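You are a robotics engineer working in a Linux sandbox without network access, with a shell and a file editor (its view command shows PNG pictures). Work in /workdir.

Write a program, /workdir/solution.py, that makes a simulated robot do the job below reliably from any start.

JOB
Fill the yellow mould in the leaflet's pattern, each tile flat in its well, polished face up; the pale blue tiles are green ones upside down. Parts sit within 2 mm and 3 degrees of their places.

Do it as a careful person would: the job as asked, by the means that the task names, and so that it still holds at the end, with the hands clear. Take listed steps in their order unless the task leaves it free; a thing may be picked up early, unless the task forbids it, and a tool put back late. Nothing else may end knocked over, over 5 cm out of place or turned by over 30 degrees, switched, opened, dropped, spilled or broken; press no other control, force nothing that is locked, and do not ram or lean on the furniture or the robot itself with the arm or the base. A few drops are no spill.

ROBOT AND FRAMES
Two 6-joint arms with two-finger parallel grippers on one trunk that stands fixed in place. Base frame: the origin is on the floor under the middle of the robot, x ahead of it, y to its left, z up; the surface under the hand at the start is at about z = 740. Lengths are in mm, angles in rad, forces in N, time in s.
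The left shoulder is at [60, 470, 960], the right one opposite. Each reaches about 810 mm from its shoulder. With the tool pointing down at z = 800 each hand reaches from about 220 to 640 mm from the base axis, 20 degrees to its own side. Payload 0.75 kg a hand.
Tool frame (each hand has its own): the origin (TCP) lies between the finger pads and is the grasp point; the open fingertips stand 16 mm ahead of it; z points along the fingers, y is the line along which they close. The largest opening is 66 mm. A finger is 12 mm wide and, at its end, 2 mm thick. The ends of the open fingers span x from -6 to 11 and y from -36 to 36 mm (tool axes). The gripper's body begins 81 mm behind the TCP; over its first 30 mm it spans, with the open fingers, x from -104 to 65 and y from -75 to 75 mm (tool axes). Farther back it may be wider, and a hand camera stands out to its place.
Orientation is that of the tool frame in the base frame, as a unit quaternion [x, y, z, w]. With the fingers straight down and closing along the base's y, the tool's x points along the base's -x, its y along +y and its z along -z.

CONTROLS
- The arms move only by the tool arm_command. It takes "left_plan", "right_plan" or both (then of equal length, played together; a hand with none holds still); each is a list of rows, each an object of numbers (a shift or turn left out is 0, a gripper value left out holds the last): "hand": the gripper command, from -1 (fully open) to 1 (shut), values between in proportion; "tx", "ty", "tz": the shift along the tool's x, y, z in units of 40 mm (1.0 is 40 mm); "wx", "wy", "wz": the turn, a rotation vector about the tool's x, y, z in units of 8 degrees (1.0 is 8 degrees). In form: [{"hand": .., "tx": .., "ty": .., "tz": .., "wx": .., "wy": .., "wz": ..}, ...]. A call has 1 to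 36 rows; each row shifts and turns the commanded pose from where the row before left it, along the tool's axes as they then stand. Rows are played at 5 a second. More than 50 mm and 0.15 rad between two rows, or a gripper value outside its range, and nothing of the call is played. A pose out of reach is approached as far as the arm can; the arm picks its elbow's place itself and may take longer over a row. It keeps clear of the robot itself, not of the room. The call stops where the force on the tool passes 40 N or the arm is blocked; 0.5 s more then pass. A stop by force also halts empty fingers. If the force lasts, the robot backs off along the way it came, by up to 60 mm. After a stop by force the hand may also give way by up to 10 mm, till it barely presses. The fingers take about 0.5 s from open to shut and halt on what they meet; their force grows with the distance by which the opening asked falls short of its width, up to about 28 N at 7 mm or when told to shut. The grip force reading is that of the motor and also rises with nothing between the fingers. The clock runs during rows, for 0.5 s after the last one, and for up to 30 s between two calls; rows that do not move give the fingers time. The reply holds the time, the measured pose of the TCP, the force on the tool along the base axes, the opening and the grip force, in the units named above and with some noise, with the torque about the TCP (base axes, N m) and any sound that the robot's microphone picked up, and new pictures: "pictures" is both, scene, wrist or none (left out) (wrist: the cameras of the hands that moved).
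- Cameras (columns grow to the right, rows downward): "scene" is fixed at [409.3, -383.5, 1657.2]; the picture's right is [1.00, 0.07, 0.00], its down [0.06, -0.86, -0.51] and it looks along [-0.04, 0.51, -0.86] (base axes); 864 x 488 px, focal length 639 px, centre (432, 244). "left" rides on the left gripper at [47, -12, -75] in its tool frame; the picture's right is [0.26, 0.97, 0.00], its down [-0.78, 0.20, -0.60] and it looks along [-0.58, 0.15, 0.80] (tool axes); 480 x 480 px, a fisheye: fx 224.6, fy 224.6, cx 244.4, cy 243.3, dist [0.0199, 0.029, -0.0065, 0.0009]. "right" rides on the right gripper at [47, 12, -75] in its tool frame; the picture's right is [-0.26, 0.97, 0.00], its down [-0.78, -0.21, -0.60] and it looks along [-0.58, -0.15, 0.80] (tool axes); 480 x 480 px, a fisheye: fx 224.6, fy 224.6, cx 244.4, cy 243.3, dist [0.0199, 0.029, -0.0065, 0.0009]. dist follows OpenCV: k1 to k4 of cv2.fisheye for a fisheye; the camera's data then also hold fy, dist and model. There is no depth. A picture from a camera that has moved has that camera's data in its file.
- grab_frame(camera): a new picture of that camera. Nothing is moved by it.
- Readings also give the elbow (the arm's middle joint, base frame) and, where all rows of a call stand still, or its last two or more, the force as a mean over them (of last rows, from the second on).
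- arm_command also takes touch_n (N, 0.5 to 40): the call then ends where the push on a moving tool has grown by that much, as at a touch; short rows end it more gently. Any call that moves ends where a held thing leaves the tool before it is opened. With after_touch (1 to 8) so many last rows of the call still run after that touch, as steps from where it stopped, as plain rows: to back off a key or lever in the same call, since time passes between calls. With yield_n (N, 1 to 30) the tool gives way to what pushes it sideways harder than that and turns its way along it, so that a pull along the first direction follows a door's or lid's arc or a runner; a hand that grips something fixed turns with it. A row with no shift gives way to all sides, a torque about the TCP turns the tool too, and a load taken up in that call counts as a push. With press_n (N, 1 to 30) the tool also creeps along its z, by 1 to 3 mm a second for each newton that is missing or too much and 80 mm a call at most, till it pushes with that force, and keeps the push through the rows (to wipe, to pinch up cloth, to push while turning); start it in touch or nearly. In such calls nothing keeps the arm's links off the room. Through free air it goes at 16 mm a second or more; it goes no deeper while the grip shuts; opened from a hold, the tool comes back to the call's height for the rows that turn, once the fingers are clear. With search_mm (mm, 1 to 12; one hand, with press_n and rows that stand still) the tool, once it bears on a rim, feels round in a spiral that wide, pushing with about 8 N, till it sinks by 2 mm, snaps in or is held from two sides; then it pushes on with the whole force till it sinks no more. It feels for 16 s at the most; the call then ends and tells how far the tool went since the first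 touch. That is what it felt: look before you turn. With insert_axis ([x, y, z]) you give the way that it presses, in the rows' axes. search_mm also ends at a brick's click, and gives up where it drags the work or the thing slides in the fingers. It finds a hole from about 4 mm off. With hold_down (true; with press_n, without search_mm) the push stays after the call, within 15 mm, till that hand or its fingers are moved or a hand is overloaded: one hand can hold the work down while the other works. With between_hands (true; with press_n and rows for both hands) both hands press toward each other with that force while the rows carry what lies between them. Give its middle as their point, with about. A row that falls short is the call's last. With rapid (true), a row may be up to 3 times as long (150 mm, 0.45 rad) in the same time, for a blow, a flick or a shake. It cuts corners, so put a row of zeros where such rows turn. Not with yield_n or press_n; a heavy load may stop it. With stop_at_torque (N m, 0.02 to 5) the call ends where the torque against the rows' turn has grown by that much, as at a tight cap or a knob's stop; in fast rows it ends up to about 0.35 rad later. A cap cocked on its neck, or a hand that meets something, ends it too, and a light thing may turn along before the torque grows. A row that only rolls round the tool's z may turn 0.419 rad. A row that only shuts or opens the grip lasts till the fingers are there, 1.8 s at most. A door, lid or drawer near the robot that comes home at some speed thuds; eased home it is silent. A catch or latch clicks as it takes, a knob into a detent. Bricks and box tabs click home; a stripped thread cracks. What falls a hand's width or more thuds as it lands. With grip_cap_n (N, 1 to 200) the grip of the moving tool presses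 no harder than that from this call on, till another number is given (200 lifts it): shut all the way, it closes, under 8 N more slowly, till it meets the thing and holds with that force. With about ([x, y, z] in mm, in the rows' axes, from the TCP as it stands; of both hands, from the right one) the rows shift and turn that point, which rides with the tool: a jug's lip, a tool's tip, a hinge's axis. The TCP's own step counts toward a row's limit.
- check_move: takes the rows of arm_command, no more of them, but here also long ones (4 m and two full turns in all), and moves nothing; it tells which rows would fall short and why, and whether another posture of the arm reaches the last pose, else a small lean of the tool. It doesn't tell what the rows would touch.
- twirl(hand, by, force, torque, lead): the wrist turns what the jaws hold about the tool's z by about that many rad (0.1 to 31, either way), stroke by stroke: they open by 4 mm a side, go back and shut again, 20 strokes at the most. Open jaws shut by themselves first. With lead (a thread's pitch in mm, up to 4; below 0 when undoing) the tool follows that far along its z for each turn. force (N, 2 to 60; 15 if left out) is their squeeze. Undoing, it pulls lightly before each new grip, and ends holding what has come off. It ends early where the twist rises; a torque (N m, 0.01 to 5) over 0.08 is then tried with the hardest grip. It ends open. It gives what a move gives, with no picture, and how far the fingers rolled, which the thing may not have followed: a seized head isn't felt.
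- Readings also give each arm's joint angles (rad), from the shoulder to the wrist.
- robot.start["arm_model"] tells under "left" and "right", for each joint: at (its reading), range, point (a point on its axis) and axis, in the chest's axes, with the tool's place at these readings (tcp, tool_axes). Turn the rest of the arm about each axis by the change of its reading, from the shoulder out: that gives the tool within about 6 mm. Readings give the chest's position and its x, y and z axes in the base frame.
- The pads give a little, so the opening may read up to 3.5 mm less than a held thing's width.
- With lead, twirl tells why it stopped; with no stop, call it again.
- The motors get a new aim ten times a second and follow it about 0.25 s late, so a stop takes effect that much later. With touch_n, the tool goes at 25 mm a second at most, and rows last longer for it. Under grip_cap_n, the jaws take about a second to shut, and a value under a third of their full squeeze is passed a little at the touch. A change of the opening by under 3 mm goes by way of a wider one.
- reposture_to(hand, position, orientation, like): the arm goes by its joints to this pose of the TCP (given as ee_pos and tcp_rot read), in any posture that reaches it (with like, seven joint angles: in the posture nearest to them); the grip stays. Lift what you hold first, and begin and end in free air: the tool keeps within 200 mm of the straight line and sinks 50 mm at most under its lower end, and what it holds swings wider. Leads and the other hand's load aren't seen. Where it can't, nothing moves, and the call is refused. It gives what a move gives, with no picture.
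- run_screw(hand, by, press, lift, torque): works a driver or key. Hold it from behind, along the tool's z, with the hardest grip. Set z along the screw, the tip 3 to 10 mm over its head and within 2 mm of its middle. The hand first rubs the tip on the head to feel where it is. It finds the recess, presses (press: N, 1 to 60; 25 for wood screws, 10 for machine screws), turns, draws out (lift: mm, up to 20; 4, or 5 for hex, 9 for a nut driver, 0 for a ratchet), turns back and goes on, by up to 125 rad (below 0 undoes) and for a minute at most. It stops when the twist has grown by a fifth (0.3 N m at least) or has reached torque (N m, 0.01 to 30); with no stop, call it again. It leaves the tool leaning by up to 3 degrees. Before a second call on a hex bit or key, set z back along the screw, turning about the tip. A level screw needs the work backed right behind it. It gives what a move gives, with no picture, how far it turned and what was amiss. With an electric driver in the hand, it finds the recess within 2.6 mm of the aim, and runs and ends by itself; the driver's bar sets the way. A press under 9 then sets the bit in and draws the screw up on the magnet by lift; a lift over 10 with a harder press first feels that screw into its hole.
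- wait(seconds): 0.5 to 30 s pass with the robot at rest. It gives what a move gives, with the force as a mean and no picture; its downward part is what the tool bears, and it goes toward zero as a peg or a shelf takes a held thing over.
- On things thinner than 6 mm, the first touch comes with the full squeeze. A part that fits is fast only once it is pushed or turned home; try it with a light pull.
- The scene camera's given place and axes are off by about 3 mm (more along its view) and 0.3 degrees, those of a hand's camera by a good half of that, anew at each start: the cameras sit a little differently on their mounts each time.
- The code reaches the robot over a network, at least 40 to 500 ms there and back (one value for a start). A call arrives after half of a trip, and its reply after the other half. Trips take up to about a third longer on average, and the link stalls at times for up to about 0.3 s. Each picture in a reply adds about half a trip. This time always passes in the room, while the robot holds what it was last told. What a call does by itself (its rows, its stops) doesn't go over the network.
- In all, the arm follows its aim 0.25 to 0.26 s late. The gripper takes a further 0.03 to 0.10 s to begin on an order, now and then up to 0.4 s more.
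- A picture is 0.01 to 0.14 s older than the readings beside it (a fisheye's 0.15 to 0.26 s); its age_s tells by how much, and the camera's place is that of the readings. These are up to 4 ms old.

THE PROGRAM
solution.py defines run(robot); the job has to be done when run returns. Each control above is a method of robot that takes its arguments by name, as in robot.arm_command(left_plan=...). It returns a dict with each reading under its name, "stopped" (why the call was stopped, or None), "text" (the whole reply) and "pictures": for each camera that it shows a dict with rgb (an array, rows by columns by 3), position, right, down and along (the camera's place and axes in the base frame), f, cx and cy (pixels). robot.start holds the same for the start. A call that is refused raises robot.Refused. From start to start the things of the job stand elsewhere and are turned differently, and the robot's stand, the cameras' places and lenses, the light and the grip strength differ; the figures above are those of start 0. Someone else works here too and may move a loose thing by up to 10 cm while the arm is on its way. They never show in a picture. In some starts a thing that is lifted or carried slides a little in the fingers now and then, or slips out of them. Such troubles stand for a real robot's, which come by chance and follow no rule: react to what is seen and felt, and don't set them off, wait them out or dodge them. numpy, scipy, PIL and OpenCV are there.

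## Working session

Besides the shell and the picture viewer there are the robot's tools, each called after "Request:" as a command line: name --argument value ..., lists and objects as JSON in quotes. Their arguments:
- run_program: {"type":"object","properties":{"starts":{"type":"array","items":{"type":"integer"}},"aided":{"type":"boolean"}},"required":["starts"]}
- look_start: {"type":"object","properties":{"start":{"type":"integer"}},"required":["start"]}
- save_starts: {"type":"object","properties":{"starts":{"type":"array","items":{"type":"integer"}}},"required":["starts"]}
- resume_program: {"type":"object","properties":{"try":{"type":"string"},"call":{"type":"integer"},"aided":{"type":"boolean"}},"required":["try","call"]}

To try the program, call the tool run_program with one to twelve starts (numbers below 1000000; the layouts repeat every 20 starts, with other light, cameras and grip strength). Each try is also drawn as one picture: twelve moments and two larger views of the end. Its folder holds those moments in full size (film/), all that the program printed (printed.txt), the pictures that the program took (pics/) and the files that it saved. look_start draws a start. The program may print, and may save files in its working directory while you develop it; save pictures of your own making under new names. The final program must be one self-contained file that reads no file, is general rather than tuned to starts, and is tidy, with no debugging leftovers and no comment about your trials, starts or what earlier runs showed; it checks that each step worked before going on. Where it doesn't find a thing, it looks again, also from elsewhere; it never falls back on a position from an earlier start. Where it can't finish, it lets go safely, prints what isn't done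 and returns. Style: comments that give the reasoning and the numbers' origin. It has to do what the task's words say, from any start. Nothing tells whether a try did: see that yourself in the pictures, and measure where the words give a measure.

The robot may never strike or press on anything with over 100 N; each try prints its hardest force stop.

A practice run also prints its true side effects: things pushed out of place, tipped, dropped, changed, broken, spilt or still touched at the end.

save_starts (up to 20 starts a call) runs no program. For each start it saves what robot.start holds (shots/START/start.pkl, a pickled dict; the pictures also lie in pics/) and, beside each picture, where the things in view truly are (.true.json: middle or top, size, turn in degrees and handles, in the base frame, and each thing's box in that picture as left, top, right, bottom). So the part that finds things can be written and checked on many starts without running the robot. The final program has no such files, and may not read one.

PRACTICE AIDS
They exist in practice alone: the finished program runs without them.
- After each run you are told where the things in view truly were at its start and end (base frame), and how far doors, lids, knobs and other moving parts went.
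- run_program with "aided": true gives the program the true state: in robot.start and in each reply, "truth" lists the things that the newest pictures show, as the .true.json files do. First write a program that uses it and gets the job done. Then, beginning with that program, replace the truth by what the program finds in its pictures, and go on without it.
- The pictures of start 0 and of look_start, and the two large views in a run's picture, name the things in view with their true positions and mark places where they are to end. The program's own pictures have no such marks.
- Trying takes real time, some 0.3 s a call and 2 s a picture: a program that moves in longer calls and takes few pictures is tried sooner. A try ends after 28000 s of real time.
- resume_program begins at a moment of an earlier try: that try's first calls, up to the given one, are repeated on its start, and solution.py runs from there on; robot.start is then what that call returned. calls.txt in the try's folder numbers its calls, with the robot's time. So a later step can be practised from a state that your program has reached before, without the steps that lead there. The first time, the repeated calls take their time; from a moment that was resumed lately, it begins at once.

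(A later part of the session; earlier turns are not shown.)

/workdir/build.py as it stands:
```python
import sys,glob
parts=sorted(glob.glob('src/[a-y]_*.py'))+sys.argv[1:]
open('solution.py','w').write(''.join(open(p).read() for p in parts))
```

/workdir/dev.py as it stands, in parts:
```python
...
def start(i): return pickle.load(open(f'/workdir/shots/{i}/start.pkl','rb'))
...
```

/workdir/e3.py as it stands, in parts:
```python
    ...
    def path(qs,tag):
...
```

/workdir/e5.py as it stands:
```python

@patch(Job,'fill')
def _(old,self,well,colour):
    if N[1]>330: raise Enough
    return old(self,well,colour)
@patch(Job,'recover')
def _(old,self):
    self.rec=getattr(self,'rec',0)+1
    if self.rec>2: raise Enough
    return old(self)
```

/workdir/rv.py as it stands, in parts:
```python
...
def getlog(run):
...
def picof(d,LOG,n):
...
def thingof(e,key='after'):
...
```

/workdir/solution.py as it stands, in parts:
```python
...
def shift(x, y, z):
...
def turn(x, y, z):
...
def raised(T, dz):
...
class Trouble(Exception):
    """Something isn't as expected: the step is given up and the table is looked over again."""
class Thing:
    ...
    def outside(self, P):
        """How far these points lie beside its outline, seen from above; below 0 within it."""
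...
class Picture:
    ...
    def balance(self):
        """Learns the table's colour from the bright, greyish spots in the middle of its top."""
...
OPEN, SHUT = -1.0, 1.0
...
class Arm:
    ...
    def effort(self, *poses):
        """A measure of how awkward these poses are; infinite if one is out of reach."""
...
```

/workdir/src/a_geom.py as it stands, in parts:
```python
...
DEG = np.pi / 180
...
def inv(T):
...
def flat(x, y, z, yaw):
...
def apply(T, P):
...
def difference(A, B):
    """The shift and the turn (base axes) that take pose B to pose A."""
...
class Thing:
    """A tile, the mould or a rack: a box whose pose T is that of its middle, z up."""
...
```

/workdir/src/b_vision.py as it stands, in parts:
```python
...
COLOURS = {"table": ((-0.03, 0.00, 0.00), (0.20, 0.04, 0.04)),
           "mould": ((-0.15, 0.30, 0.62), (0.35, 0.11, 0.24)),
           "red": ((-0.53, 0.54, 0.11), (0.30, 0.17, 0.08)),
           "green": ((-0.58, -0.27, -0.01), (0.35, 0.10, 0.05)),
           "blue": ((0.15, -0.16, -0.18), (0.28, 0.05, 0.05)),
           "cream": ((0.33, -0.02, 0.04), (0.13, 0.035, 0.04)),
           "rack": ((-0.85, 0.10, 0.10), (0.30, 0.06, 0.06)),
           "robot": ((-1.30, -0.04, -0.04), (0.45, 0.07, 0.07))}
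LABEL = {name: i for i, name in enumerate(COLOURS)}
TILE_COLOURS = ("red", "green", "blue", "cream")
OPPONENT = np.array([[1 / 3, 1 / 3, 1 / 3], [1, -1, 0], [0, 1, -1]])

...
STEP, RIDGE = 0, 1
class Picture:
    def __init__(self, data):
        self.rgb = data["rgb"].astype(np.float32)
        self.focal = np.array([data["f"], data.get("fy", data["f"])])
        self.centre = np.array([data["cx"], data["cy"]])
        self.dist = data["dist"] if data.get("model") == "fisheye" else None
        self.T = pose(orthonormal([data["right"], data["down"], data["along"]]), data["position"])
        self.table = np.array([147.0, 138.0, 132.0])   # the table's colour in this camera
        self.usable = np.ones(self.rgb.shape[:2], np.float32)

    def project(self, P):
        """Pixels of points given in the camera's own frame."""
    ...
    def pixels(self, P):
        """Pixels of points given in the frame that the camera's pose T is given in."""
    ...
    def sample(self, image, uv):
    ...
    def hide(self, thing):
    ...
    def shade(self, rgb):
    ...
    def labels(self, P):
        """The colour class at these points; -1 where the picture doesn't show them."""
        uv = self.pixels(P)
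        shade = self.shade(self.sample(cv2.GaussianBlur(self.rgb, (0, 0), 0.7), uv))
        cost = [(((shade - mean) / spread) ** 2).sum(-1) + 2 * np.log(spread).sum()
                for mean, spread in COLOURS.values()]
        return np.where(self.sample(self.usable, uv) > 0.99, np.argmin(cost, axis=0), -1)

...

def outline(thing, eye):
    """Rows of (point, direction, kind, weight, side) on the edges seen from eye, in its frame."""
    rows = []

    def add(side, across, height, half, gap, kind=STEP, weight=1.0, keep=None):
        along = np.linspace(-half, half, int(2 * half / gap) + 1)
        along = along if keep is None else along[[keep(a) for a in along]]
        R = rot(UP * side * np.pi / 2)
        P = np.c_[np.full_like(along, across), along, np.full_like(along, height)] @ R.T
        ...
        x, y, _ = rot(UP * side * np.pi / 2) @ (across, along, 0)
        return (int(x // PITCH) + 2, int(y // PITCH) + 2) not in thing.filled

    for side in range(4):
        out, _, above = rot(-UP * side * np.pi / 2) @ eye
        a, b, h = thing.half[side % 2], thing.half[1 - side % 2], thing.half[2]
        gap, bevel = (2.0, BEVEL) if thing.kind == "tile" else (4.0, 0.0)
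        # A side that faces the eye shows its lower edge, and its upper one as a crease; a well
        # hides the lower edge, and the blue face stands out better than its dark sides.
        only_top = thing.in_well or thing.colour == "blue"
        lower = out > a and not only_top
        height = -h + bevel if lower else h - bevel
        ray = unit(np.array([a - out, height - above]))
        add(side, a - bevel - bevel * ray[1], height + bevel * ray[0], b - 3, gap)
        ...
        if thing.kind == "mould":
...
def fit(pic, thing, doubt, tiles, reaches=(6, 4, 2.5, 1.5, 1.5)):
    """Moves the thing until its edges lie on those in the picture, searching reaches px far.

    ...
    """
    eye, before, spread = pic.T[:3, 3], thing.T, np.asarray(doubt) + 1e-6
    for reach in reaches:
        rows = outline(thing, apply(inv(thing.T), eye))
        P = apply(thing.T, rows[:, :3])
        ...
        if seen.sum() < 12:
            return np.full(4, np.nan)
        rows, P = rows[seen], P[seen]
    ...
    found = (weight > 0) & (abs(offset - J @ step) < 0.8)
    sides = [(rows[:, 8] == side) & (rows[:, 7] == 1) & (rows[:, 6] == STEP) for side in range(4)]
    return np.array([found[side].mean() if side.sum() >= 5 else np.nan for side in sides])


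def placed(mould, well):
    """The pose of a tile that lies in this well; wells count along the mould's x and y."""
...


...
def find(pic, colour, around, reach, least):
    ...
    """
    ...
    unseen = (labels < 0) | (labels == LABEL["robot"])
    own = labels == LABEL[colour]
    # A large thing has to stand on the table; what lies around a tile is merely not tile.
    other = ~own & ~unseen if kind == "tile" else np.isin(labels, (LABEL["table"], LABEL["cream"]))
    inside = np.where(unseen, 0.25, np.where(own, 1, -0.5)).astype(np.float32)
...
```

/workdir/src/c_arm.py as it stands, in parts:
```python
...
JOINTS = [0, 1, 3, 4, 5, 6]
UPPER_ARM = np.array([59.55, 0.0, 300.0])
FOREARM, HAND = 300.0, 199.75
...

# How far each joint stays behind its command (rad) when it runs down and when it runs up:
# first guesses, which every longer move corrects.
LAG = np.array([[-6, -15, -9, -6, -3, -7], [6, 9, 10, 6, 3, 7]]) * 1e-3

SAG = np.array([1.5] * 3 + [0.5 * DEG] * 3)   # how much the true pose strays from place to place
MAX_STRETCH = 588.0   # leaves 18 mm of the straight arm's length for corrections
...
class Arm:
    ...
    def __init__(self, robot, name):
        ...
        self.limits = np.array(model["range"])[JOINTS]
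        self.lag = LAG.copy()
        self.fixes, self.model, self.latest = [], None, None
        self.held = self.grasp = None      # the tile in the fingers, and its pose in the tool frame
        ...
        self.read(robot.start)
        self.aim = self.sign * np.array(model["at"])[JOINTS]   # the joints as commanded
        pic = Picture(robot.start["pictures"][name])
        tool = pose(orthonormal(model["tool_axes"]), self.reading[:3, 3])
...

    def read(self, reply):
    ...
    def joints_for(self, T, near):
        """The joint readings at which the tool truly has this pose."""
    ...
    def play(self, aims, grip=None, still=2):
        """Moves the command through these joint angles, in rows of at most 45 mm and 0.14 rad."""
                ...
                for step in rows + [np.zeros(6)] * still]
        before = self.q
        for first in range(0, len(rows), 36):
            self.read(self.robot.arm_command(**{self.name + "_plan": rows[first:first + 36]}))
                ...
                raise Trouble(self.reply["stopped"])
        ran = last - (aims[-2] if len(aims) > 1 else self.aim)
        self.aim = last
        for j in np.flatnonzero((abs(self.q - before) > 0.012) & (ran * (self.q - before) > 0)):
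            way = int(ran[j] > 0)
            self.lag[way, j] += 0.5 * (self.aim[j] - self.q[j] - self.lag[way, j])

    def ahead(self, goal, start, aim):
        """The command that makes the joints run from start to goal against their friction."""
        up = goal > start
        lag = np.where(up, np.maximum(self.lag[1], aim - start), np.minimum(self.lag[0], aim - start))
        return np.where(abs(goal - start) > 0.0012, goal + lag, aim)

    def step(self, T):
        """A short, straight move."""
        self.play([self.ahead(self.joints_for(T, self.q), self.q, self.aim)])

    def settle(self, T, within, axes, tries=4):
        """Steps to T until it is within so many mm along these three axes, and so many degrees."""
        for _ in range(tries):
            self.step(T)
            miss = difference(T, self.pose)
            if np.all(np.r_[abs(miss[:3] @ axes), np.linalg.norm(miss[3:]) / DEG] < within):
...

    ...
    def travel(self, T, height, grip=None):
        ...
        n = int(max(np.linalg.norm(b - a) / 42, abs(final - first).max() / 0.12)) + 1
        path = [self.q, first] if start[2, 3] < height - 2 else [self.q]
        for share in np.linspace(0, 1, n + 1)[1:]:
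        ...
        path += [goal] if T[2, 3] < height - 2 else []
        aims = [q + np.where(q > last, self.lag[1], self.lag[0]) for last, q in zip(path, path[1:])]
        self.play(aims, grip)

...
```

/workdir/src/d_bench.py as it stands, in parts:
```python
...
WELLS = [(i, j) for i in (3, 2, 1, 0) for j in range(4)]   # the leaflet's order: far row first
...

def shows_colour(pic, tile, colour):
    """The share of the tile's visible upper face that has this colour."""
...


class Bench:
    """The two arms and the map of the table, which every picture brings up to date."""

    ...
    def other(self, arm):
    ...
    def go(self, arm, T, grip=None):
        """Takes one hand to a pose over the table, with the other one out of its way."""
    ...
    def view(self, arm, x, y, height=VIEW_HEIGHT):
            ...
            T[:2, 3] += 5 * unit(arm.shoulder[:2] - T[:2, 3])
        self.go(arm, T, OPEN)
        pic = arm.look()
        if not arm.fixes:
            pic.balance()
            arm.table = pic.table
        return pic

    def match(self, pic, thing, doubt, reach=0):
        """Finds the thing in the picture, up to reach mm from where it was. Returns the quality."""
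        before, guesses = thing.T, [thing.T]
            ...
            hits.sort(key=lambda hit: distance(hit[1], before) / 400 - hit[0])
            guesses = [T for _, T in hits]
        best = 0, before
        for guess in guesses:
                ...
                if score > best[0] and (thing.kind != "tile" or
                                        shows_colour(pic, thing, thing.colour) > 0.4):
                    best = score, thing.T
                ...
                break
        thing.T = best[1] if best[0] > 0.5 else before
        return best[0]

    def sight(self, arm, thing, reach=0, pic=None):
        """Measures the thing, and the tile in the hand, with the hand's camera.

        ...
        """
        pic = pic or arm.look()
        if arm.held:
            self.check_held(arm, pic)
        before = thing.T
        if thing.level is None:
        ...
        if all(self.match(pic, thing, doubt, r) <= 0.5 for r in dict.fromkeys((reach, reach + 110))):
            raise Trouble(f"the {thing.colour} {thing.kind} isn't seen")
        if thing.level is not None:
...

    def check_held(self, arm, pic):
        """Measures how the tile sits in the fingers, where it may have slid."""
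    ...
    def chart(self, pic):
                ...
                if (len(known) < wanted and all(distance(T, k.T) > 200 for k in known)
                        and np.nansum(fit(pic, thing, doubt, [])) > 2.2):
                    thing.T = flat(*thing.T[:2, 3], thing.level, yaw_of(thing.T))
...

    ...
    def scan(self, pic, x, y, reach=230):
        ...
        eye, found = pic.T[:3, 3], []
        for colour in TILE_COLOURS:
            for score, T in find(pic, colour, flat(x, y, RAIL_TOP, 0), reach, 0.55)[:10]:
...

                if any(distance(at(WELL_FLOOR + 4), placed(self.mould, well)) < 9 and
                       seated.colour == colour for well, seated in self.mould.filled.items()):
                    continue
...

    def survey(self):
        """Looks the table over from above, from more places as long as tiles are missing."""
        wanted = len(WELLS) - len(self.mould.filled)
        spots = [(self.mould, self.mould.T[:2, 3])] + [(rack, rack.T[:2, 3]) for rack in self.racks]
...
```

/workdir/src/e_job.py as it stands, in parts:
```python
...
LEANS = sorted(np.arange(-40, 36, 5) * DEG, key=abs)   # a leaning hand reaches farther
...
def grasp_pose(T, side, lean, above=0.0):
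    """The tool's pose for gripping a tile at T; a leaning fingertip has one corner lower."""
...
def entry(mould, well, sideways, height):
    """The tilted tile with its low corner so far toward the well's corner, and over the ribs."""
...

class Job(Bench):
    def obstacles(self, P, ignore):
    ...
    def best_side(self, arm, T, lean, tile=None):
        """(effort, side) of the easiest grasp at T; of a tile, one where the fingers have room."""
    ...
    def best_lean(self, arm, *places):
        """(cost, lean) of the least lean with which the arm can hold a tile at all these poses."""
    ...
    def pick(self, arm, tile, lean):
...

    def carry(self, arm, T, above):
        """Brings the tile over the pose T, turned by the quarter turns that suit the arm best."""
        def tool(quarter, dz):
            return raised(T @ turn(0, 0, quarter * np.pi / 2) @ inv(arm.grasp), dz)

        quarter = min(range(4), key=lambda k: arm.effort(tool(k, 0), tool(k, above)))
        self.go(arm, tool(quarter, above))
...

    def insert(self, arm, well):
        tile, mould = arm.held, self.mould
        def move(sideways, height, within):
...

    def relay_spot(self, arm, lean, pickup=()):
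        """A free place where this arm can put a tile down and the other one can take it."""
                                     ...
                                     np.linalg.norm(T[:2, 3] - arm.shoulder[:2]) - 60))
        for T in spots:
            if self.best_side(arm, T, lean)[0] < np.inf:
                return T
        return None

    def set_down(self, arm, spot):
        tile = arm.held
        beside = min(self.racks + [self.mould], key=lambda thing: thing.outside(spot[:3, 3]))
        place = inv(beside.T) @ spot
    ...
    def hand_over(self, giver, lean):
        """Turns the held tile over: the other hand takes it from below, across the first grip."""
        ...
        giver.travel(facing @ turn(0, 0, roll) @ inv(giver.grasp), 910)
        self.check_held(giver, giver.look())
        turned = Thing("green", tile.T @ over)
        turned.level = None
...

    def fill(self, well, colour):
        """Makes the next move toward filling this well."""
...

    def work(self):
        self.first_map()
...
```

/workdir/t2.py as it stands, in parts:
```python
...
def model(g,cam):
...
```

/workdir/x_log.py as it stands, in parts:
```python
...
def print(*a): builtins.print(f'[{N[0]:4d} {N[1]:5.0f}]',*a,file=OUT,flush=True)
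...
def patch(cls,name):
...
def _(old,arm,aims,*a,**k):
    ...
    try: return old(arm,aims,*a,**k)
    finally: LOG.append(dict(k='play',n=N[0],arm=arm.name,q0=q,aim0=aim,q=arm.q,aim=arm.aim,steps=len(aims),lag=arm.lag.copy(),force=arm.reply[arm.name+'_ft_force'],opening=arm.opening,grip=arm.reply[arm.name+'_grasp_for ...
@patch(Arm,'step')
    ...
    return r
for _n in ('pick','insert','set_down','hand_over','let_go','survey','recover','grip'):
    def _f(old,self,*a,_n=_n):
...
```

```bash
cd /workdir && cat > t26.py <<'E'
exec(open('/workdir/rv.py').read())
d,L=getlog('008')
tr={'r1':(588,491,-76),'g1':(355,435,-75),'b1':(493,-27,-99),'c1':(491,558,-79),'g2':(335,522,-82),'r2':(572,-41,-94),'g3':(510,472,-75),'b2':(322,-93,-97),'c2':(414,-16,-96),'r3':(433,454,-74),'g4':(401,-103,-100),'b3':(334,-6,-96),'g5':(481,-114,-97)}
grid=np.linspace(-16,16,7)
for n in (3,6,9,11,30,33,36):
    p=picof(d,L,n); p.T=[e for e in L if e['k']=='match' and e['n']==n][-1]['cam']; print(n,p.table)
    for k,(x,y,a) in tr.items():
        P=apply(flat(x,y,764,a*DEG),np.stack(np.broadcast_arrays(grid,grid[:,None],0.),-1)); lab=p.labels(P)
        if (lab>=0).mean()>0.7:
            rgb=np.median(p.sample(p.rgb,p.pixels(P))[lab>=0],0); print('  ',k,rgb,p.shade(rgb),np.bincount(lab[lab>=0],minlength=8))
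E
python3 t26.py | head -70
```

```text
3 [147. 138. 132.]
   g1 [57.52 71.46 67.56] [-0.72 -0.27  0.01] [ 0  0  0 49  0  0  0  0]
   g2 [54.81 67.02 62.92] [-0.78 -0.25  0.02] [ 0  0  0 49  0  0  0  0]
   c2 [218.   206.47 186.93] [ 0.37 -0.01  0.05] [ 0  0  0  0  0 49  0  0]
   r3 [119.    61.01  49.7 ] [-0.64  0.58  0.15] [ 0  0 49  0  0  0  0  0]
6 [147. 138. 132.]
   r2 [125.66  59.68  47.28] [-0.64  0.65  0.17] [ 0  0 49  0  0  0  0  0]
   b2 [144.58 154.22 173.49] [ 0.12 -0.12 -0.16] [ 0  0  0  0 49  0  0  0]
   c2 [201.62 188.45 169.11] [0.28 0.   0.06] [ 0  0  0  0  0 49  0  0]
   g4 [72.38 88.13 84.12] [-0.52 -0.25  0.  ] [ 0  0  0 49  0  0  0  0]
   b3 [139.44 147.92 165.91] [ 0.08 -0.12 -0.16] [ 0  0  0  0 49  0  0  0]
   g5 [54.13 67.42 62.94] [-0.78 -0.27  0.02] [ 0  0  0 49  0  0  0  0]
9 [141.1  126.97 117.91]
   r1 [112.94  53.74  41.58] [-0.67  0.6   0.16] [ 0  0 49  0  0  0  0  0]
   g1 [118.94 126.61 126.59] [-0.03 -0.16 -0.07] [ 0  0  0  4 45  0  0  0]
   c1 [178.   166.56 149.66] [ 0.24 -0.04  0.03] [ 0  0  0  0  0 49  0  0]
   g2 [56.31 68.35 65.38] [-0.68 -0.28 -0.03] [ 0  0  0 49  0  0  0  0]
   g3 [50.38 65.28 60.91] [-0.75 -0.34 -0.01] [ 0  0  0 49  0  0  0  0]
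   r3 [129.5   69.95  62.67] [-0.42  0.49  0.03] [ 1  1 47  0  0  0  0  0]
11 [141.1  126.97 117.91]
   c1 [181.69 170.69 155.3 ] [ 0.27 -0.04  0.02] [ 0  0  0  0  0 47  0  0]
30 [141.1  126.97 117.91]
   g1 [58.38 73.16 69.15] [-0.63 -0.32 -0.02] [ 0  0  0 49  0  0  0  0]
   g2 [55.93 67.88 63.62] [-0.69 -0.28 -0.01] [ 0  0  0 49  0  0  0  0]
   c2 [219.31 207.06 188.  ] [ 0.45 -0.05  0.02] [ 0  0  0  0  0 49  0  0]
   r3 [120.44  61.2   51.03] [-0.55  0.54  0.1 ] [ 0  1 48  0  0  0  0  0]
   g5 [70.05 87.41 82.64] [-0.46 -0.31 -0.02] [ 0  0  0 47  0  0  0  0]
33 [147.34 133.3  123.67]
   r2 [131.91  63.38  50.89] [-0.55  0.6   0.13] [ 0  0 49  0  0  0  0  0]
   b2 [152.87 162.87 183.56] [ 0.21 -0.16 -0.19] [ 0  0  0  0 49  0  0  0]
   c2 [213.03 198.94 179.81] [ 0.37 -0.03  0.03] [ 0  0  0  0  0 49  0  0]
   g4 [79.07 95.66 92.3 ] [-0.4  -0.28 -0.04] [ 0  0  0 49  0  0  0  0]
   b3 [146.75 155.75 174.25] [ 0.16 -0.16 -0.18] [ 0  0  0  0 49  0  0  0]
   g5 [59.56 73.5  68.5 ] [-0.67 -0.3  -0.01] [ 0  0  0 49  0  0  0  0]
36 [141.1  126.97 117.91]
   r1 [115.7   54.42  43.  ] [-0.65  0.61  0.15] [ 0  0 49  0  0  0  0  0]
   g1 [120.06 128.21 128.21] [-0.02 -0.17 -0.07] [ 0  0  0  2 47  0  0  0]
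   c1 [182.41 170.47 153.57] [ 0.26 -0.04  0.03] [ 0  0  0  0  0 49  0  0]
   g2 [58.25 69.56 67.  ] [-0.65 -0.27 -0.04] [ 0  0  0 49  0  0  0  0]
   g3 [52.36 66.59 62.62] [-0.72 -0.33 -0.01] [ 0  0  0 49  0  0  0  0]
   r3 [129.75  71.9   65.39] [-0.4   0.46  0.02] [ 1  0 48  0  0  0  0  0]
```

```bash
cd /workdir && python3 - <<'E'
def sub(p,a,b,n=1):
    s=open(p).read(); assert s.count(a)>=1,(p,a); assert n!=1 or s.count(a)==1,(p,a,s.count(a)); open(p,'w').write(s.replace(a,b))
open('ed.py','w').write('''def sub(p,a,b,n=1):
    p='/workdir/src/'+p if not p.startswith('/') else p
    s=open(p).read(); assert s.count(a)>=1,(p,a); assert n!=1 or s.count(a)==1,(p,a,s.count(a)); open(p,'w').write(s.replace(a,b))
def between(p,a,b,new):
    p='/workdir/src/'+p if not p.startswith('/') else p
    s=open(p).read(); i=s.index(a); j=s.index(b,i+1) if b else len(s); open(p,'w').write(s[:i]+new+s[j:])
''')
exec(open('ed.py').read())
A='c_arm.py'
between(A,'# How far each joint stays behind','SAG = np','''# Friction: a joint stays this far (rad) behind its command, whichever way it runs.
FRICTION = np.array([5.7, 11.3, 7.0, 1.2, 1.0, 3.0]) * 1e-3

''')
sub(A,'''        self.lag = LAG.copy()
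''','''        self.bias = np.zeros(6)            # what the commands have lately had to add
''')
sub(A,'''        self.aim = self.sign * np.array(model["at"])[JOINTS]   # the joints as commanded
''','''        self.aim = self.q + self.droop(self.q)   # the joints as commanded
''')
sub(A,'''        before = self.q
        for first''','''        for first''')
between(A,'        ran = last - (aims[-2]','    def settle','''        self.aim = last

    @staticmethod
    def droop(q):
        """What the command has to add for the arm's weight: it grows with the level reaches."""
        elbow = UPPER_ARM[2] * np.sin(q[1]) + UPPER_ARM[0] * np.cos(q[1])
        forearm = FOREARM * np.sin(q[1] + q[2])
        return -1e-3 * np.array([0, 0.066 * elbow + 0.022 * forearm, 0.03 * forearm, 0, 0, 0])

    def follow(self, path, grip=None, learn=0.3):
        """Takes the joints along a path, commanding ahead of it by their friction and droop."""
        ways = [np.sign(q - last) * (abs(q - last) > 0.0012) for last, q in zip([self.q] + path, path)]
        self.play([q + self.droop(q) + self.bias + way * FRICTION for q, way in zip(path, ways)], grip)
        self.bias = np.clip(self.bias + learn * (path[-1] - self.q), -0.015, 0.015)

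    def step(self, T, grip=None):
        """A short, straight move."""
        self.follow([self.joints_for(T, self.q)], grip)

''')
sub(A,'''        path = [self.q, first] if start[2, 3] < height - 2 else [self.q]''','''        path = [first] if start[2, 3] < height - 2 else []''')
sub(A,'''        aims = [q + np.where(q > last, self.lag[1], self.lag[0]) for last, q in zip(path, path[1:])]
        self.play(aims, grip)''','''        self.follow(path, grip, 0.6)''')
V='b_vision.py'
sub(V,'''           "robot": ((-1.30, -0.04, -0.04), (0.45, 0.07, 0.07))}
LABEL = {name: i for i, name in enumerate(COLOURS)}
TILE_COLOURS = ("red", "green", "blue", "cream")
''','''           "robot": ((-1.30, -0.04, -0.04), (0.45, 0.07, 0.07)),
           "red glare": ((-0.15, 0.23, -0.01), (0.18, 0.07, 0.05)),
           "green glare": ((-0.12, -0.18, -0.05), (0.18, 0.05, 0.04))}
LABEL = {name: i for i, name in enumerate(COLOURS)}
# A polished face that mirrors the lamp looks pale, and a green one then nearly blue. So green
# and blue tiles are searched for alike, and a face counts as green once it was seen dark.
LOOKS = {"mould": ["mould"], "rack": ["rack"], "cream": ["cream"], "red": ["red", "red glare"],
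         "green": ["green", "green glare", "blue"], "blue": ["green", "green glare", "blue"]}
PALE = ["blue", "green glare", "red glare"]
''')
sub(V,'''def outline(thing, eye):''','''def among(labels, names):
    return np.isin(labels, [LABEL[name] for name in names])


def face_share(pic, tile, names):
    """The share of the tile's visible upper face that has one of these colours."""
    grid = np.linspace(-19, 19, 9)
    labels = pic.labels(apply(tile.T, np.stack(np.broadcast_arrays(grid, grid[:, None], 4.0), -1)))
    return among(labels, names).sum() / max((labels >= 0).sum(), 20)


def outline(thing, eye, pale=False):''')
sub(V,'''        # hides the lower edge, and the blue face stands out better than its dark sides.
        only_top = thing.in_well or thing.colour == "blue"
        lower = out > a and not only_top''','''        # hides the lower edge, and a pale face stands out better than its dark sides.
        lower = out > a and not (thing.in_well or pale)''')
sub(V,'''    for reach in reaches:
        rows = outline(thing, apply(inv(thing.T), eye))''','''    pale = thing.kind == "tile" and face_share(pic, thing, PALE) > 0.5
    for reach in reaches:
        rows = outline(thing, apply(inv(thing.T), eye), pale)''')
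between(V,'''    sides = [(rows[:, 8] == side)''','def placed','''    # A side counts by the clearer of its two edges; the ribs count as a fifth side.
    sides = np.where(rows[:, 6] == RIDGE, 4, rows[:, 8])
    lines = [[(sides == side) & (rows[:, 7] == w) for w in (1, 0.4)] for side in range(5)]
    return np.array([max([found[line].mean() for line in pair if line.sum() >= 5], default=np.nan)
                     for pair in lines])


''')
sub(V,"return np.full(4, np.nan)","return np.full(5, np.nan)")
sub(V,'''    own = labels == LABEL[colour]
''','''    own = among(labels, LOOKS[colour])
''')
sub(V,'''np.isin(labels, (LABEL["table"], LABEL["cream"]))''','''among(labels, ("table", "cream"))''')
sub(V,'''        self.usable = np.ones(self.rgb.shape[:2], np.float32)
''','''        self.usable = np.ones(self.rgb.shape[:2], np.float32)
        self.smooth = cv2.GaussianBlur(self.rgb, (0, 0), 0.7)
''')
sub(V,"self.sample(cv2.GaussianBlur(self.rgb, (0, 0), 0.7), uv)","self.sample(self.smooth, uv)")
B='d_bench.py'
between(B,'def shows_colour','class Bench','')
sub(B,'''shows_colour(pic, thing, thing.colour) > 0.4):''','''face_share(pic, thing, LOOKS[thing.colour]) > 0.3):''')
sub(B,'''            guesses = [T for _, T in hits]
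''','''            guesses = [T for _, T in hits] + guesses
''')
sub(B,'''        thing.T = best[1] if best[0] > 0.5 else before
''','''        thing.T = best[1] if best[0] > 0.5 else before
        if best[0] > 0.5 and thing.colour == "blue" and face_share(pic, thing, ["green"]) > 0.5:
            thing.colour = "green"
''')
sub(B,"for colour in TILE_COLOURS:",'for colour in ("red", "blue", "cream"):')
sub(B,"seated.colour == colour for well","LOOKS[seated.colour] == LOOKS[colour] for well")
sub(B,"np.nansum(fit(pic, thing, doubt, [])) > 2.2","np.nansum(fit(pic, thing, doubt, [])[:4]) > 2.2")
sub('/workdir/x_log.py',"lag=arm.lag.copy()","bias=arm.bias.copy()")
E
cat > t27.py <<'E'
# replays the matches of a run with the present code
exec(open('/workdir/rv.py').read())
np.set_printoptions(precision=2, suppress=True, linewidth=200, floatmode='fixed')
d,L=getlog(sys.argv[1]); ns=[int(a) for a in sys.argv[2:]]
class B(Bench):
    def __init__(s): pass
b=B()
for n in ns:
    p=picof(d,L,n)
    for e in [e for e in L if e['k']=='match' and e['n']==n]:
        p.T=e['cam']; p.table=e['table']; t=thingof(e,'before'); b.loose=[Thing('red',T) for T in e['loose']]
        s=b.match(p,t,e['doubt'],e['reach']); sh=fit(p,t,e['doubt']*.2,e['loose'],(1.5,))
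        print(n,e['colour'],t.colour,e['before'][:3,3].round(),f"was {e['score']:.2f} now {s:.2f}",sh,difference(t.T,e['before'])[:3])
        if e['held']: p.hide(t)
E
python3 t27.py 008 9 24 6
```

```text
9 rack rack [463.00 504.00 743.00] was 0.92 now 0.92 [0.95 0.97 0.88 1.00  nan] [ 1.73  5.49 -1.25]
9 red red [434.00 453.00 760.00] was 1.00 now 1.00 [1.00 1.00 1.00 1.00  nan] [-1.43 -1.06 -1.96]
9 red red [588.00 490.00 760.00] was 0.91 now 0.91 [1.00 1.00 1.00 0.82  nan] [ 5.74  0.30 -1.56]
9 green green [336.00 520.00 760.00] was 0.40 now 0.97 [1.00 1.00 1.00 0.95  nan] [-1.96  0.50 -3.07]
9 green green [509.00 471.00 760.00] was 0.53 now 0.91 [0.86 1.00 1.00 1.00  nan] [ 2.33 -0.31 -1.89]
9 blue blue [358.00 431.00 760.00] was 0.00 now 0.00 [0.31  nan  nan 0.05  nan] [ 0.34  0.06 -0.03]
9 cream cream [413.00 538.00 760.00] was 1.00 now 1.00 [1.00 1.00 1.00 1.00  nan] [ 0.31 -0.23 -0.90]
9 cream cream [489.00 555.00 760.00] was 1.00 now 1.00 [1.00 1.00 1.00 1.00  nan] [ 2.08  2.08 -1.88]
9 cream cream [568.00 575.00 760.00] was 0.86 now 0.86 [1.00 1.00 0.77 1.00  nan] [ 0.96  0.35 -0.74]
9 cream cream [698.00 413.00 744.00] was 0.30 now 0.31 [0.91 0.27 0.70 0.00  nan] [ 0.35 -0.01  0.18]
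24 cream cream [497.00 144.00 780.00] was 0.81 now 0.81 [0.77 0.92 1.00 0.75  nan] [-0.28 -0.20 -0.04]
24 mould mould [413.00 212.00 744.00] was 0.40 now 0.90 [ nan 1.00  nan 1.00 1.00] [-1.77  0.55  0.35]
24 mould mould [413.00 212.00 744.00] was 0.40 now 0.90 [ nan 1.00  nan 1.00 1.00] [-1.77  0.55  0.35]
6 rack rack [448.00 -68.00 743.00] was 0.94 now 0.94 [0.90 1.00 1.00 1.00  nan] [ 0.77 -0.98 -0.38]
6 red red [ 557.00 -127.00  760.00] was 0.87 now 0.87 [0.82 1.00 0.82 1.00  nan] [ 3.80 -1.34  0.35]
6 red red [568.00 -44.00 760.00] was 0.72 now 0.72 [0.64 1.00 0.82 1.00  nan] [3.62 0.55 0.43]
6 green green [ 401.00 -105.00  760.00] was 1.00 now 1.00 [1.00 1.00 1.00 1.00  nan] [ 0.07 -1.06 -3.75]
6 green green [ 480.00 -117.00  760.00] was 0.66 now 1.00 [1.00 1.00 1.00 1.00  nan] [ 0.78 -0.45 -1.68]
6 blue blue [334.00  -9.00 760.00] was 1.00 now 1.00 [1.00 1.00 1.00 1.00  nan] [-0.91  1.39 -4.23]
6 blue blue [323.00 -96.00 760.00] was 1.00 now 1.00 [1.00 1.00 1.00 1.00  nan] [-1.94 -0.33 -4.95]
6 blue blue [492.00 -33.00 760.00] was 0.90 now 0.90 [1.00  nan 1.00 1.00  nan] [ 2.07  3.52 -1.67]
6 cream cream [413.00 -19.00 760.00] was 0.00 now 0.00 [ nan  nan 1.00  nan  nan] [ 0.49 -0.04  0.01]
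```

```bash
cd /workdir && python3 - <<'E'
exec(open('ed.py').read())
B='d_bench.py'; J='e_job.py'
sub(B,'''        self.go(arm, T, OPEN)
        pic = arm.look()
''','''        self.go(arm, T, None if arm.held else OPEN)
        pic = arm.look()
        if arm.held:
            self.check_held(arm, pic)
''')
sub(B,'''        pic = pic or arm.look()
        if arm.held:
            self.check_held(arm, pic)
        before''','''        pic = pic or self.look(arm)
        before''')
sub(B,'''        pic = arm.look()
        if arm.held:
            self.check_held(arm, pic)
        if not arm.fixes:
            pic.balance()
            arm.table = pic.table
        return pic
''','''        pic = self.look(arm)
        if not arm.fixes:
            pic.balance()
            arm.table = pic.table
        return pic

    def look(self, arm):
        pic = arm.look()
        if arm.held:
            self.check_held(arm, pic)
        return pic
''')
sub(B,"wanted = len(WELLS) - len(self.mould.filled)","wanted = len(WELLS) - len(self.mould.filled) - sum(bool(arm.held) for arm in self.arms)")
sub(B,'''raise Trouble(f"the {thing.colour} {thing.kind} isn't seen")''','''raise Trouble(f"the {thing.kind} isn't seen")''')
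sub(J,"self.check_held(giver, giver.look())","self.look(giver)")
sub(J,'''turned = Thing("green", tile.T @ over)''','''turned = Thing("blue", tile.T @ over)     # until it is seen to be green''')
between(J,'    def fill(self','    def work(self','''    def fetch(self, well, colour):
        """Picks up the tile that is the easiest to bring into this well."""
        target = entry(self.mould, well, 0, 0)
        options = []
        for tile, arm in itertools.product(self.loose, self.arms):
            bonus = 100 * (self.mould.outside(tile.T[:3, 3]) < 24) + 8 * (arm is self.right)
            if tile.colour == colour:
                cost, lean = self.best_lean(arm, tile.T, target)
                options.append((cost - bonus, False, arm, tile, lean))
            if tile.colour == colour or (tile.colour, colour) == ("blue", "green"):
                cost, lean = self.best_lean(arm, tile.T)
                cost += 45 + self.best_lean(self.other(arm), target)[0] / 2
                options.append((cost - bonus, tile.colour == colour, arm, tile, lean))
        cost, relay, arm, tile, lean = min(options, key=lambda option: option[0], default=[np.inf] * 5)
        if cost == np.inf:
            raise Trouble(f"no {colour} tile can be brought to the next well")
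        if relay:
            lean = next((lean for lean in LEANS if self.best_side(arm, tile.T, lean)[0] < np.inf and
                         self.relay_spot(arm, grasp_pose(np.eye(4), 0, lean)) is not None), lean)
        print(well, colour, tile.colour, relay, arm.name, round(lean / DEG))
        self.pick(arm, tile, lean)
        return relay

    def fill(self, well, colour):
        """Makes the next move toward filling this well."""
        relay = not any(arm.held for arm in self.arms) and self.fetch(well, colour)
        arm = self.left if self.left.held else self.right
        target = entry(self.mould, well, 0, 0)
        if arm.held.colour == "blue":
            self.hand_over(arm, self.best_lean(self.other(arm), target)[1])
        elif (arm.held.colour == colour and not relay
              and best_quarter(arm, target, inv(arm.grasp), 22)[0] < np.inf):
            self.insert(arm, well)
        else:
            self.set_down(arm)

    def recover(self):
        for arm in self.arms:
            if not 44 < arm.opening < 50:
                arm.held = None
            if not arm.held:
                arm.play([arm.aim], OPEN)
            arm.step(arm.pose @ shift(0, 0, -30))
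        self.survey()

''')
between(J,'    def carry(self','    def insert(self','''    def carry(self, arm, T, above):
        """Brings the tile over the pose T, turned by the quarter turns that suit the arm best."""
        arm.grasp = arm.grasp @ inv(best_quarter(arm, T, inv(arm.grasp), above)[1])
        self.go(arm, raised(T @ inv(arm.grasp), above))

''')
sub(J,'''class Job(Bench):''','''def best_quarter(arm, T, hold, above):
    """(effort, turn): the easiest of the four turns in which a tile so held can come to T."""
    turns = [turn(0, 0, k * np.pi / 2) for k in range(4)]
    return min(((arm.effort(T @ Q @ hold, raised(T @ Q @ hold, above)), Q) for Q in turns),
               key=lambda option: option[0])


class Job(Bench):''')
sub(J,'''    def relay_spot(self, arm, lean, pickup=()):''','''    def relay_spot(self, arm, hold):''')
sub(J,'''        for T in spots:
            if self.best_side(arm, T, lean)[0] < np.inf:
                return T
        return None

    def set_down(self, arm, spot):
        tile = arm.held
''','''        return next((T for T in spots if best_quarter(arm, T, hold, 35)[0] < np.inf), None)

    def set_down(self, arm):
        tile, spot = arm.held, self.relay_spot(arm, inv(arm.grasp))
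        if spot is None:
            raise Trouble("there is no free place for the tile")
''')
sub('/workdir/x_log.py',"for _n in ('pick',","for _n in ('fetch','pick',")
open('e5.py','w').write('''
@patch(Job,'fetch')
def _(old,self,well,colour):
    if N[1]>400: raise Enough
    hide=[t for t in self.loose if t.colour=='green' and well==(3,1) and any(x.colour=='blue' for x in self.loose)]
    for t in hide: t.colour='x'
    try: return old(self,well,colour)
    finally:
        for t in hide: t.colour='green'
@patch(Job,'recover')
def _(old,self):
    self.rec=getattr(self,'rec',0)+1
    if self.rec>1: raise Enough
    return old(self)
''')
E
python3 build.py x_log.py e5.py; python3 -c "
import ast;ast.parse(open('solution.py').read())"; python3 -m pyflakes solution.py 2>&1 | head
```

```text
python3.13: No module named pyflakes
```

Request:
run_program --starts '[0,7]'

```text
start 0: the program ran to its end; ended at 142 s after 83 calls; force stops 0; side effects: ms tile30 is still touched; picture: runs/010_start0/film.png
truly, at the start (base frame, mm): sample mould middle [412.0, 215.0, 744.0], turned 7.0 degrees; red mosaic tile middle [588.0, 491.0, 760.0], turned -76.0 degrees; green mosaic tile middle [355.0, 435.0, 760.0], turned -75.0 degrees; green mosaic tile middle [493.0, -27.0, 760.0], turned -99.0 degrees; cream mosaic tile middle [491.0, 558.0, 760.0], turned -79.0 degrees; green mosaic tile middle [335.0, 522.0, 760.0], turned -82.0 degrees; red mosaic tile middle [572.0, -41.0, 760.0], turned -94.0 degrees; cream mosaic tile middle [413.0, 539.0, 760.0], turned -76.0 degrees; green mosaic tile middle [510.0, 472.0, 760.0], turned -75.0 degrees; green mosaic tile middle [322.0, -93.0, 760.0], turned -97.0 degrees; cream mosaic tile middle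 [414.0, -16.0, 760.0], turned -96.0 degrees; red mosaic tile middle [433.0, 454.0, 760.0], turned -74.0 degrees; green mosaic tile middle [401.0, -103.0, 760.0], turned -100.0 degrees; cream mosaic tile middle [569.0, 576.0, 760.0], turned -78.0 degrees; green mosaic tile middle [334.0, -6.0, 760.0], turned -96.0 degrees; green mosaic tile middle [481.0, -114.0, 760.0], turned -97.0 degrees
truly, at the end (base frame, mm): sample mould middle [394.0, 220.0, 744.0], turned 5.0 degrees; red mosaic tile middle [588.0, 491.0, 760.0], turned -76.0 degrees; green mosaic tile middle [355.0, 435.0, 760.0], turned -75.0 degrees; green mosaic tile middle [493.0, -27.0, 760.0], turned -99.0 degrees; cream mosaic tile middle [491.0, 558.0, 760.0], turned -79.0 degrees; green mosaic tile middle [335.0, 522.0, 760.0], turned -82.0 degrees; red mosaic tile middle [572.0, -41.0, 760.0], turned -94.0 degrees; cream mosaic tile middle [413.0, 539.0, 760.0], turned -76.0 degrees; green mosaic tile middle [510.0, 472.0, 760.0], turned -75.0 degrees; green mosaic tile middle [322.0, -93.0, 760.0], turned -97.0 degrees; cream mosaic tile middle [414.0, -16.0, 760.0], turned -96.0 degrees; red mosaic tile middle [433.0, 454.0, 760.0], turned -74.0 degrees; green mosaic tile middle [401.0, -103.0, 760.0], turned -100.0 degrees; cream mosaic tile middle [557.0, 423.0, 913.0], turned -89.0 degrees; green mosaic tile middle [334.0, -6.0, 760.0], turned -96.0 degrees; green mosaic tile middle [481.0, -114.0, 760.0], turned -97.0 degrees
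CRASH line 699, in view
    pic = self.look(arm)
  File "solution.py", line 708, in look
    self.check_held(arm, pic)
    ~~~~~~~~~~~~~~~^^^^^^^^^^
  File "solution.py", line 769, in check_held
    raise Trouble("the tile in the fingers isn't seen")
<run_path>.Trouble: the tile in the fingers isn't seen

start 7: the program ran to its end; ended at 94 s after 37 calls; force stops 0; side effects: ms tile30 is still touched; picture: runs/010_start7/film.png
truly, at the start (base frame, mm): sample mould middle [418.0, 126.0, 744.0], turned 178.0 degrees; red mosaic tile middle [616.0, 327.0, 760.0], turned -87.0 degrees; green mosaic tile middle [376.0, 314.0, 760.0], turned -85.0 degrees; green mosaic tile middle [507.0, -128.0, 760.0], turned -102.0 degrees; cream mosaic tile middle [532.0, 410.0, 760.0], turned -90.0 degrees; green mosaic tile middle [372.0, 403.0, 760.0], turned -92.0 degrees; red mosaic tile middle [585.0, -145.0, 760.0], turned -97.0 degrees; cream mosaic tile middle [452.0, 405.0, 760.0], turned -86.0 degrees; green mosaic tile middle [536.0, 323.0, 760.0], turned -86.0 degrees; green mosaic tile middle [333.0, -185.0, 760.0], turned -100.0 degrees; cream mosaic tile middle [429.0, -113.0, 760.0], turned -99.0 degrees; red mosaic tile middle [456.0, 319.0, 760.0], turned -84.0 degrees; green mosaic tile middle [412.0, -199.0, 760.0], turned -103.0 degrees; cream mosaic tile middle [612.0, 414.0, 760.0], turned -88.0 degrees; green mosaic tile middle [350.0, -99.0, 760.0], turned -99.0 degrees; green mosaic tile middle [491.0, -214.0, 760.0], turned -100.0 degrees
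truly, at the end (base frame, mm): sample mould middle [418.0, 126.0, 744.0], turned 178.0 degrees; red mosaic tile middle [616.0, 327.0, 760.0], turned -87.0 degrees; green mosaic tile middle [376.0, 314.0, 760.0], turned -85.0 degrees; green mosaic tile middle [507.0, -128.0, 760.0], turned -102.0 degrees; cream mosaic tile middle [532.0, 410.0, 760.0], turned -90.0 degrees; green mosaic tile middle [372.0, 403.0, 760.0], turned -92.0 degrees; red mosaic tile middle [585.0, -145.0, 760.0], turned -97.0 degrees; cream mosaic tile middle [452.0, 405.0, 760.0], turned -86.0 degrees; green mosaic tile middle [536.0, 323.0, 760.0], turned -86.0 degrees; green mosaic tile middle [333.0, -185.0, 760.0], turned -100.0 degrees; cream mosaic tile middle [429.0, -113.0, 760.0], turned -99.0 degrees; red mosaic tile middle [456.0, 319.0, 760.0], turned -84.0 degrees; green mosaic tile middle [412.0, -199.0, 760.0], turned -103.0 degrees; cream mosaic tile middle [326.0, 420.0, 914.0], turned -89.0 degrees; green mosaic tile middle [350.0, -99.0, 760.0], turned -99.0 degrees; green mosaic tile middle [491.0, -214.0, 760.0], turned -100.0 degrees
CRASH line 699, in view
    pic = self.look(arm)
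  File "solution.py", line 708, in look
    self.check_held(arm, pic)
    ~~~~~~~~~~~~~~~^^^^^^^^^^
  File "solution.py", line 769, in check_held
    raise Trouble("the tile in the fingers isn't seen")
<run_path>.Trouble: the tile in the fingers isn't seen
```

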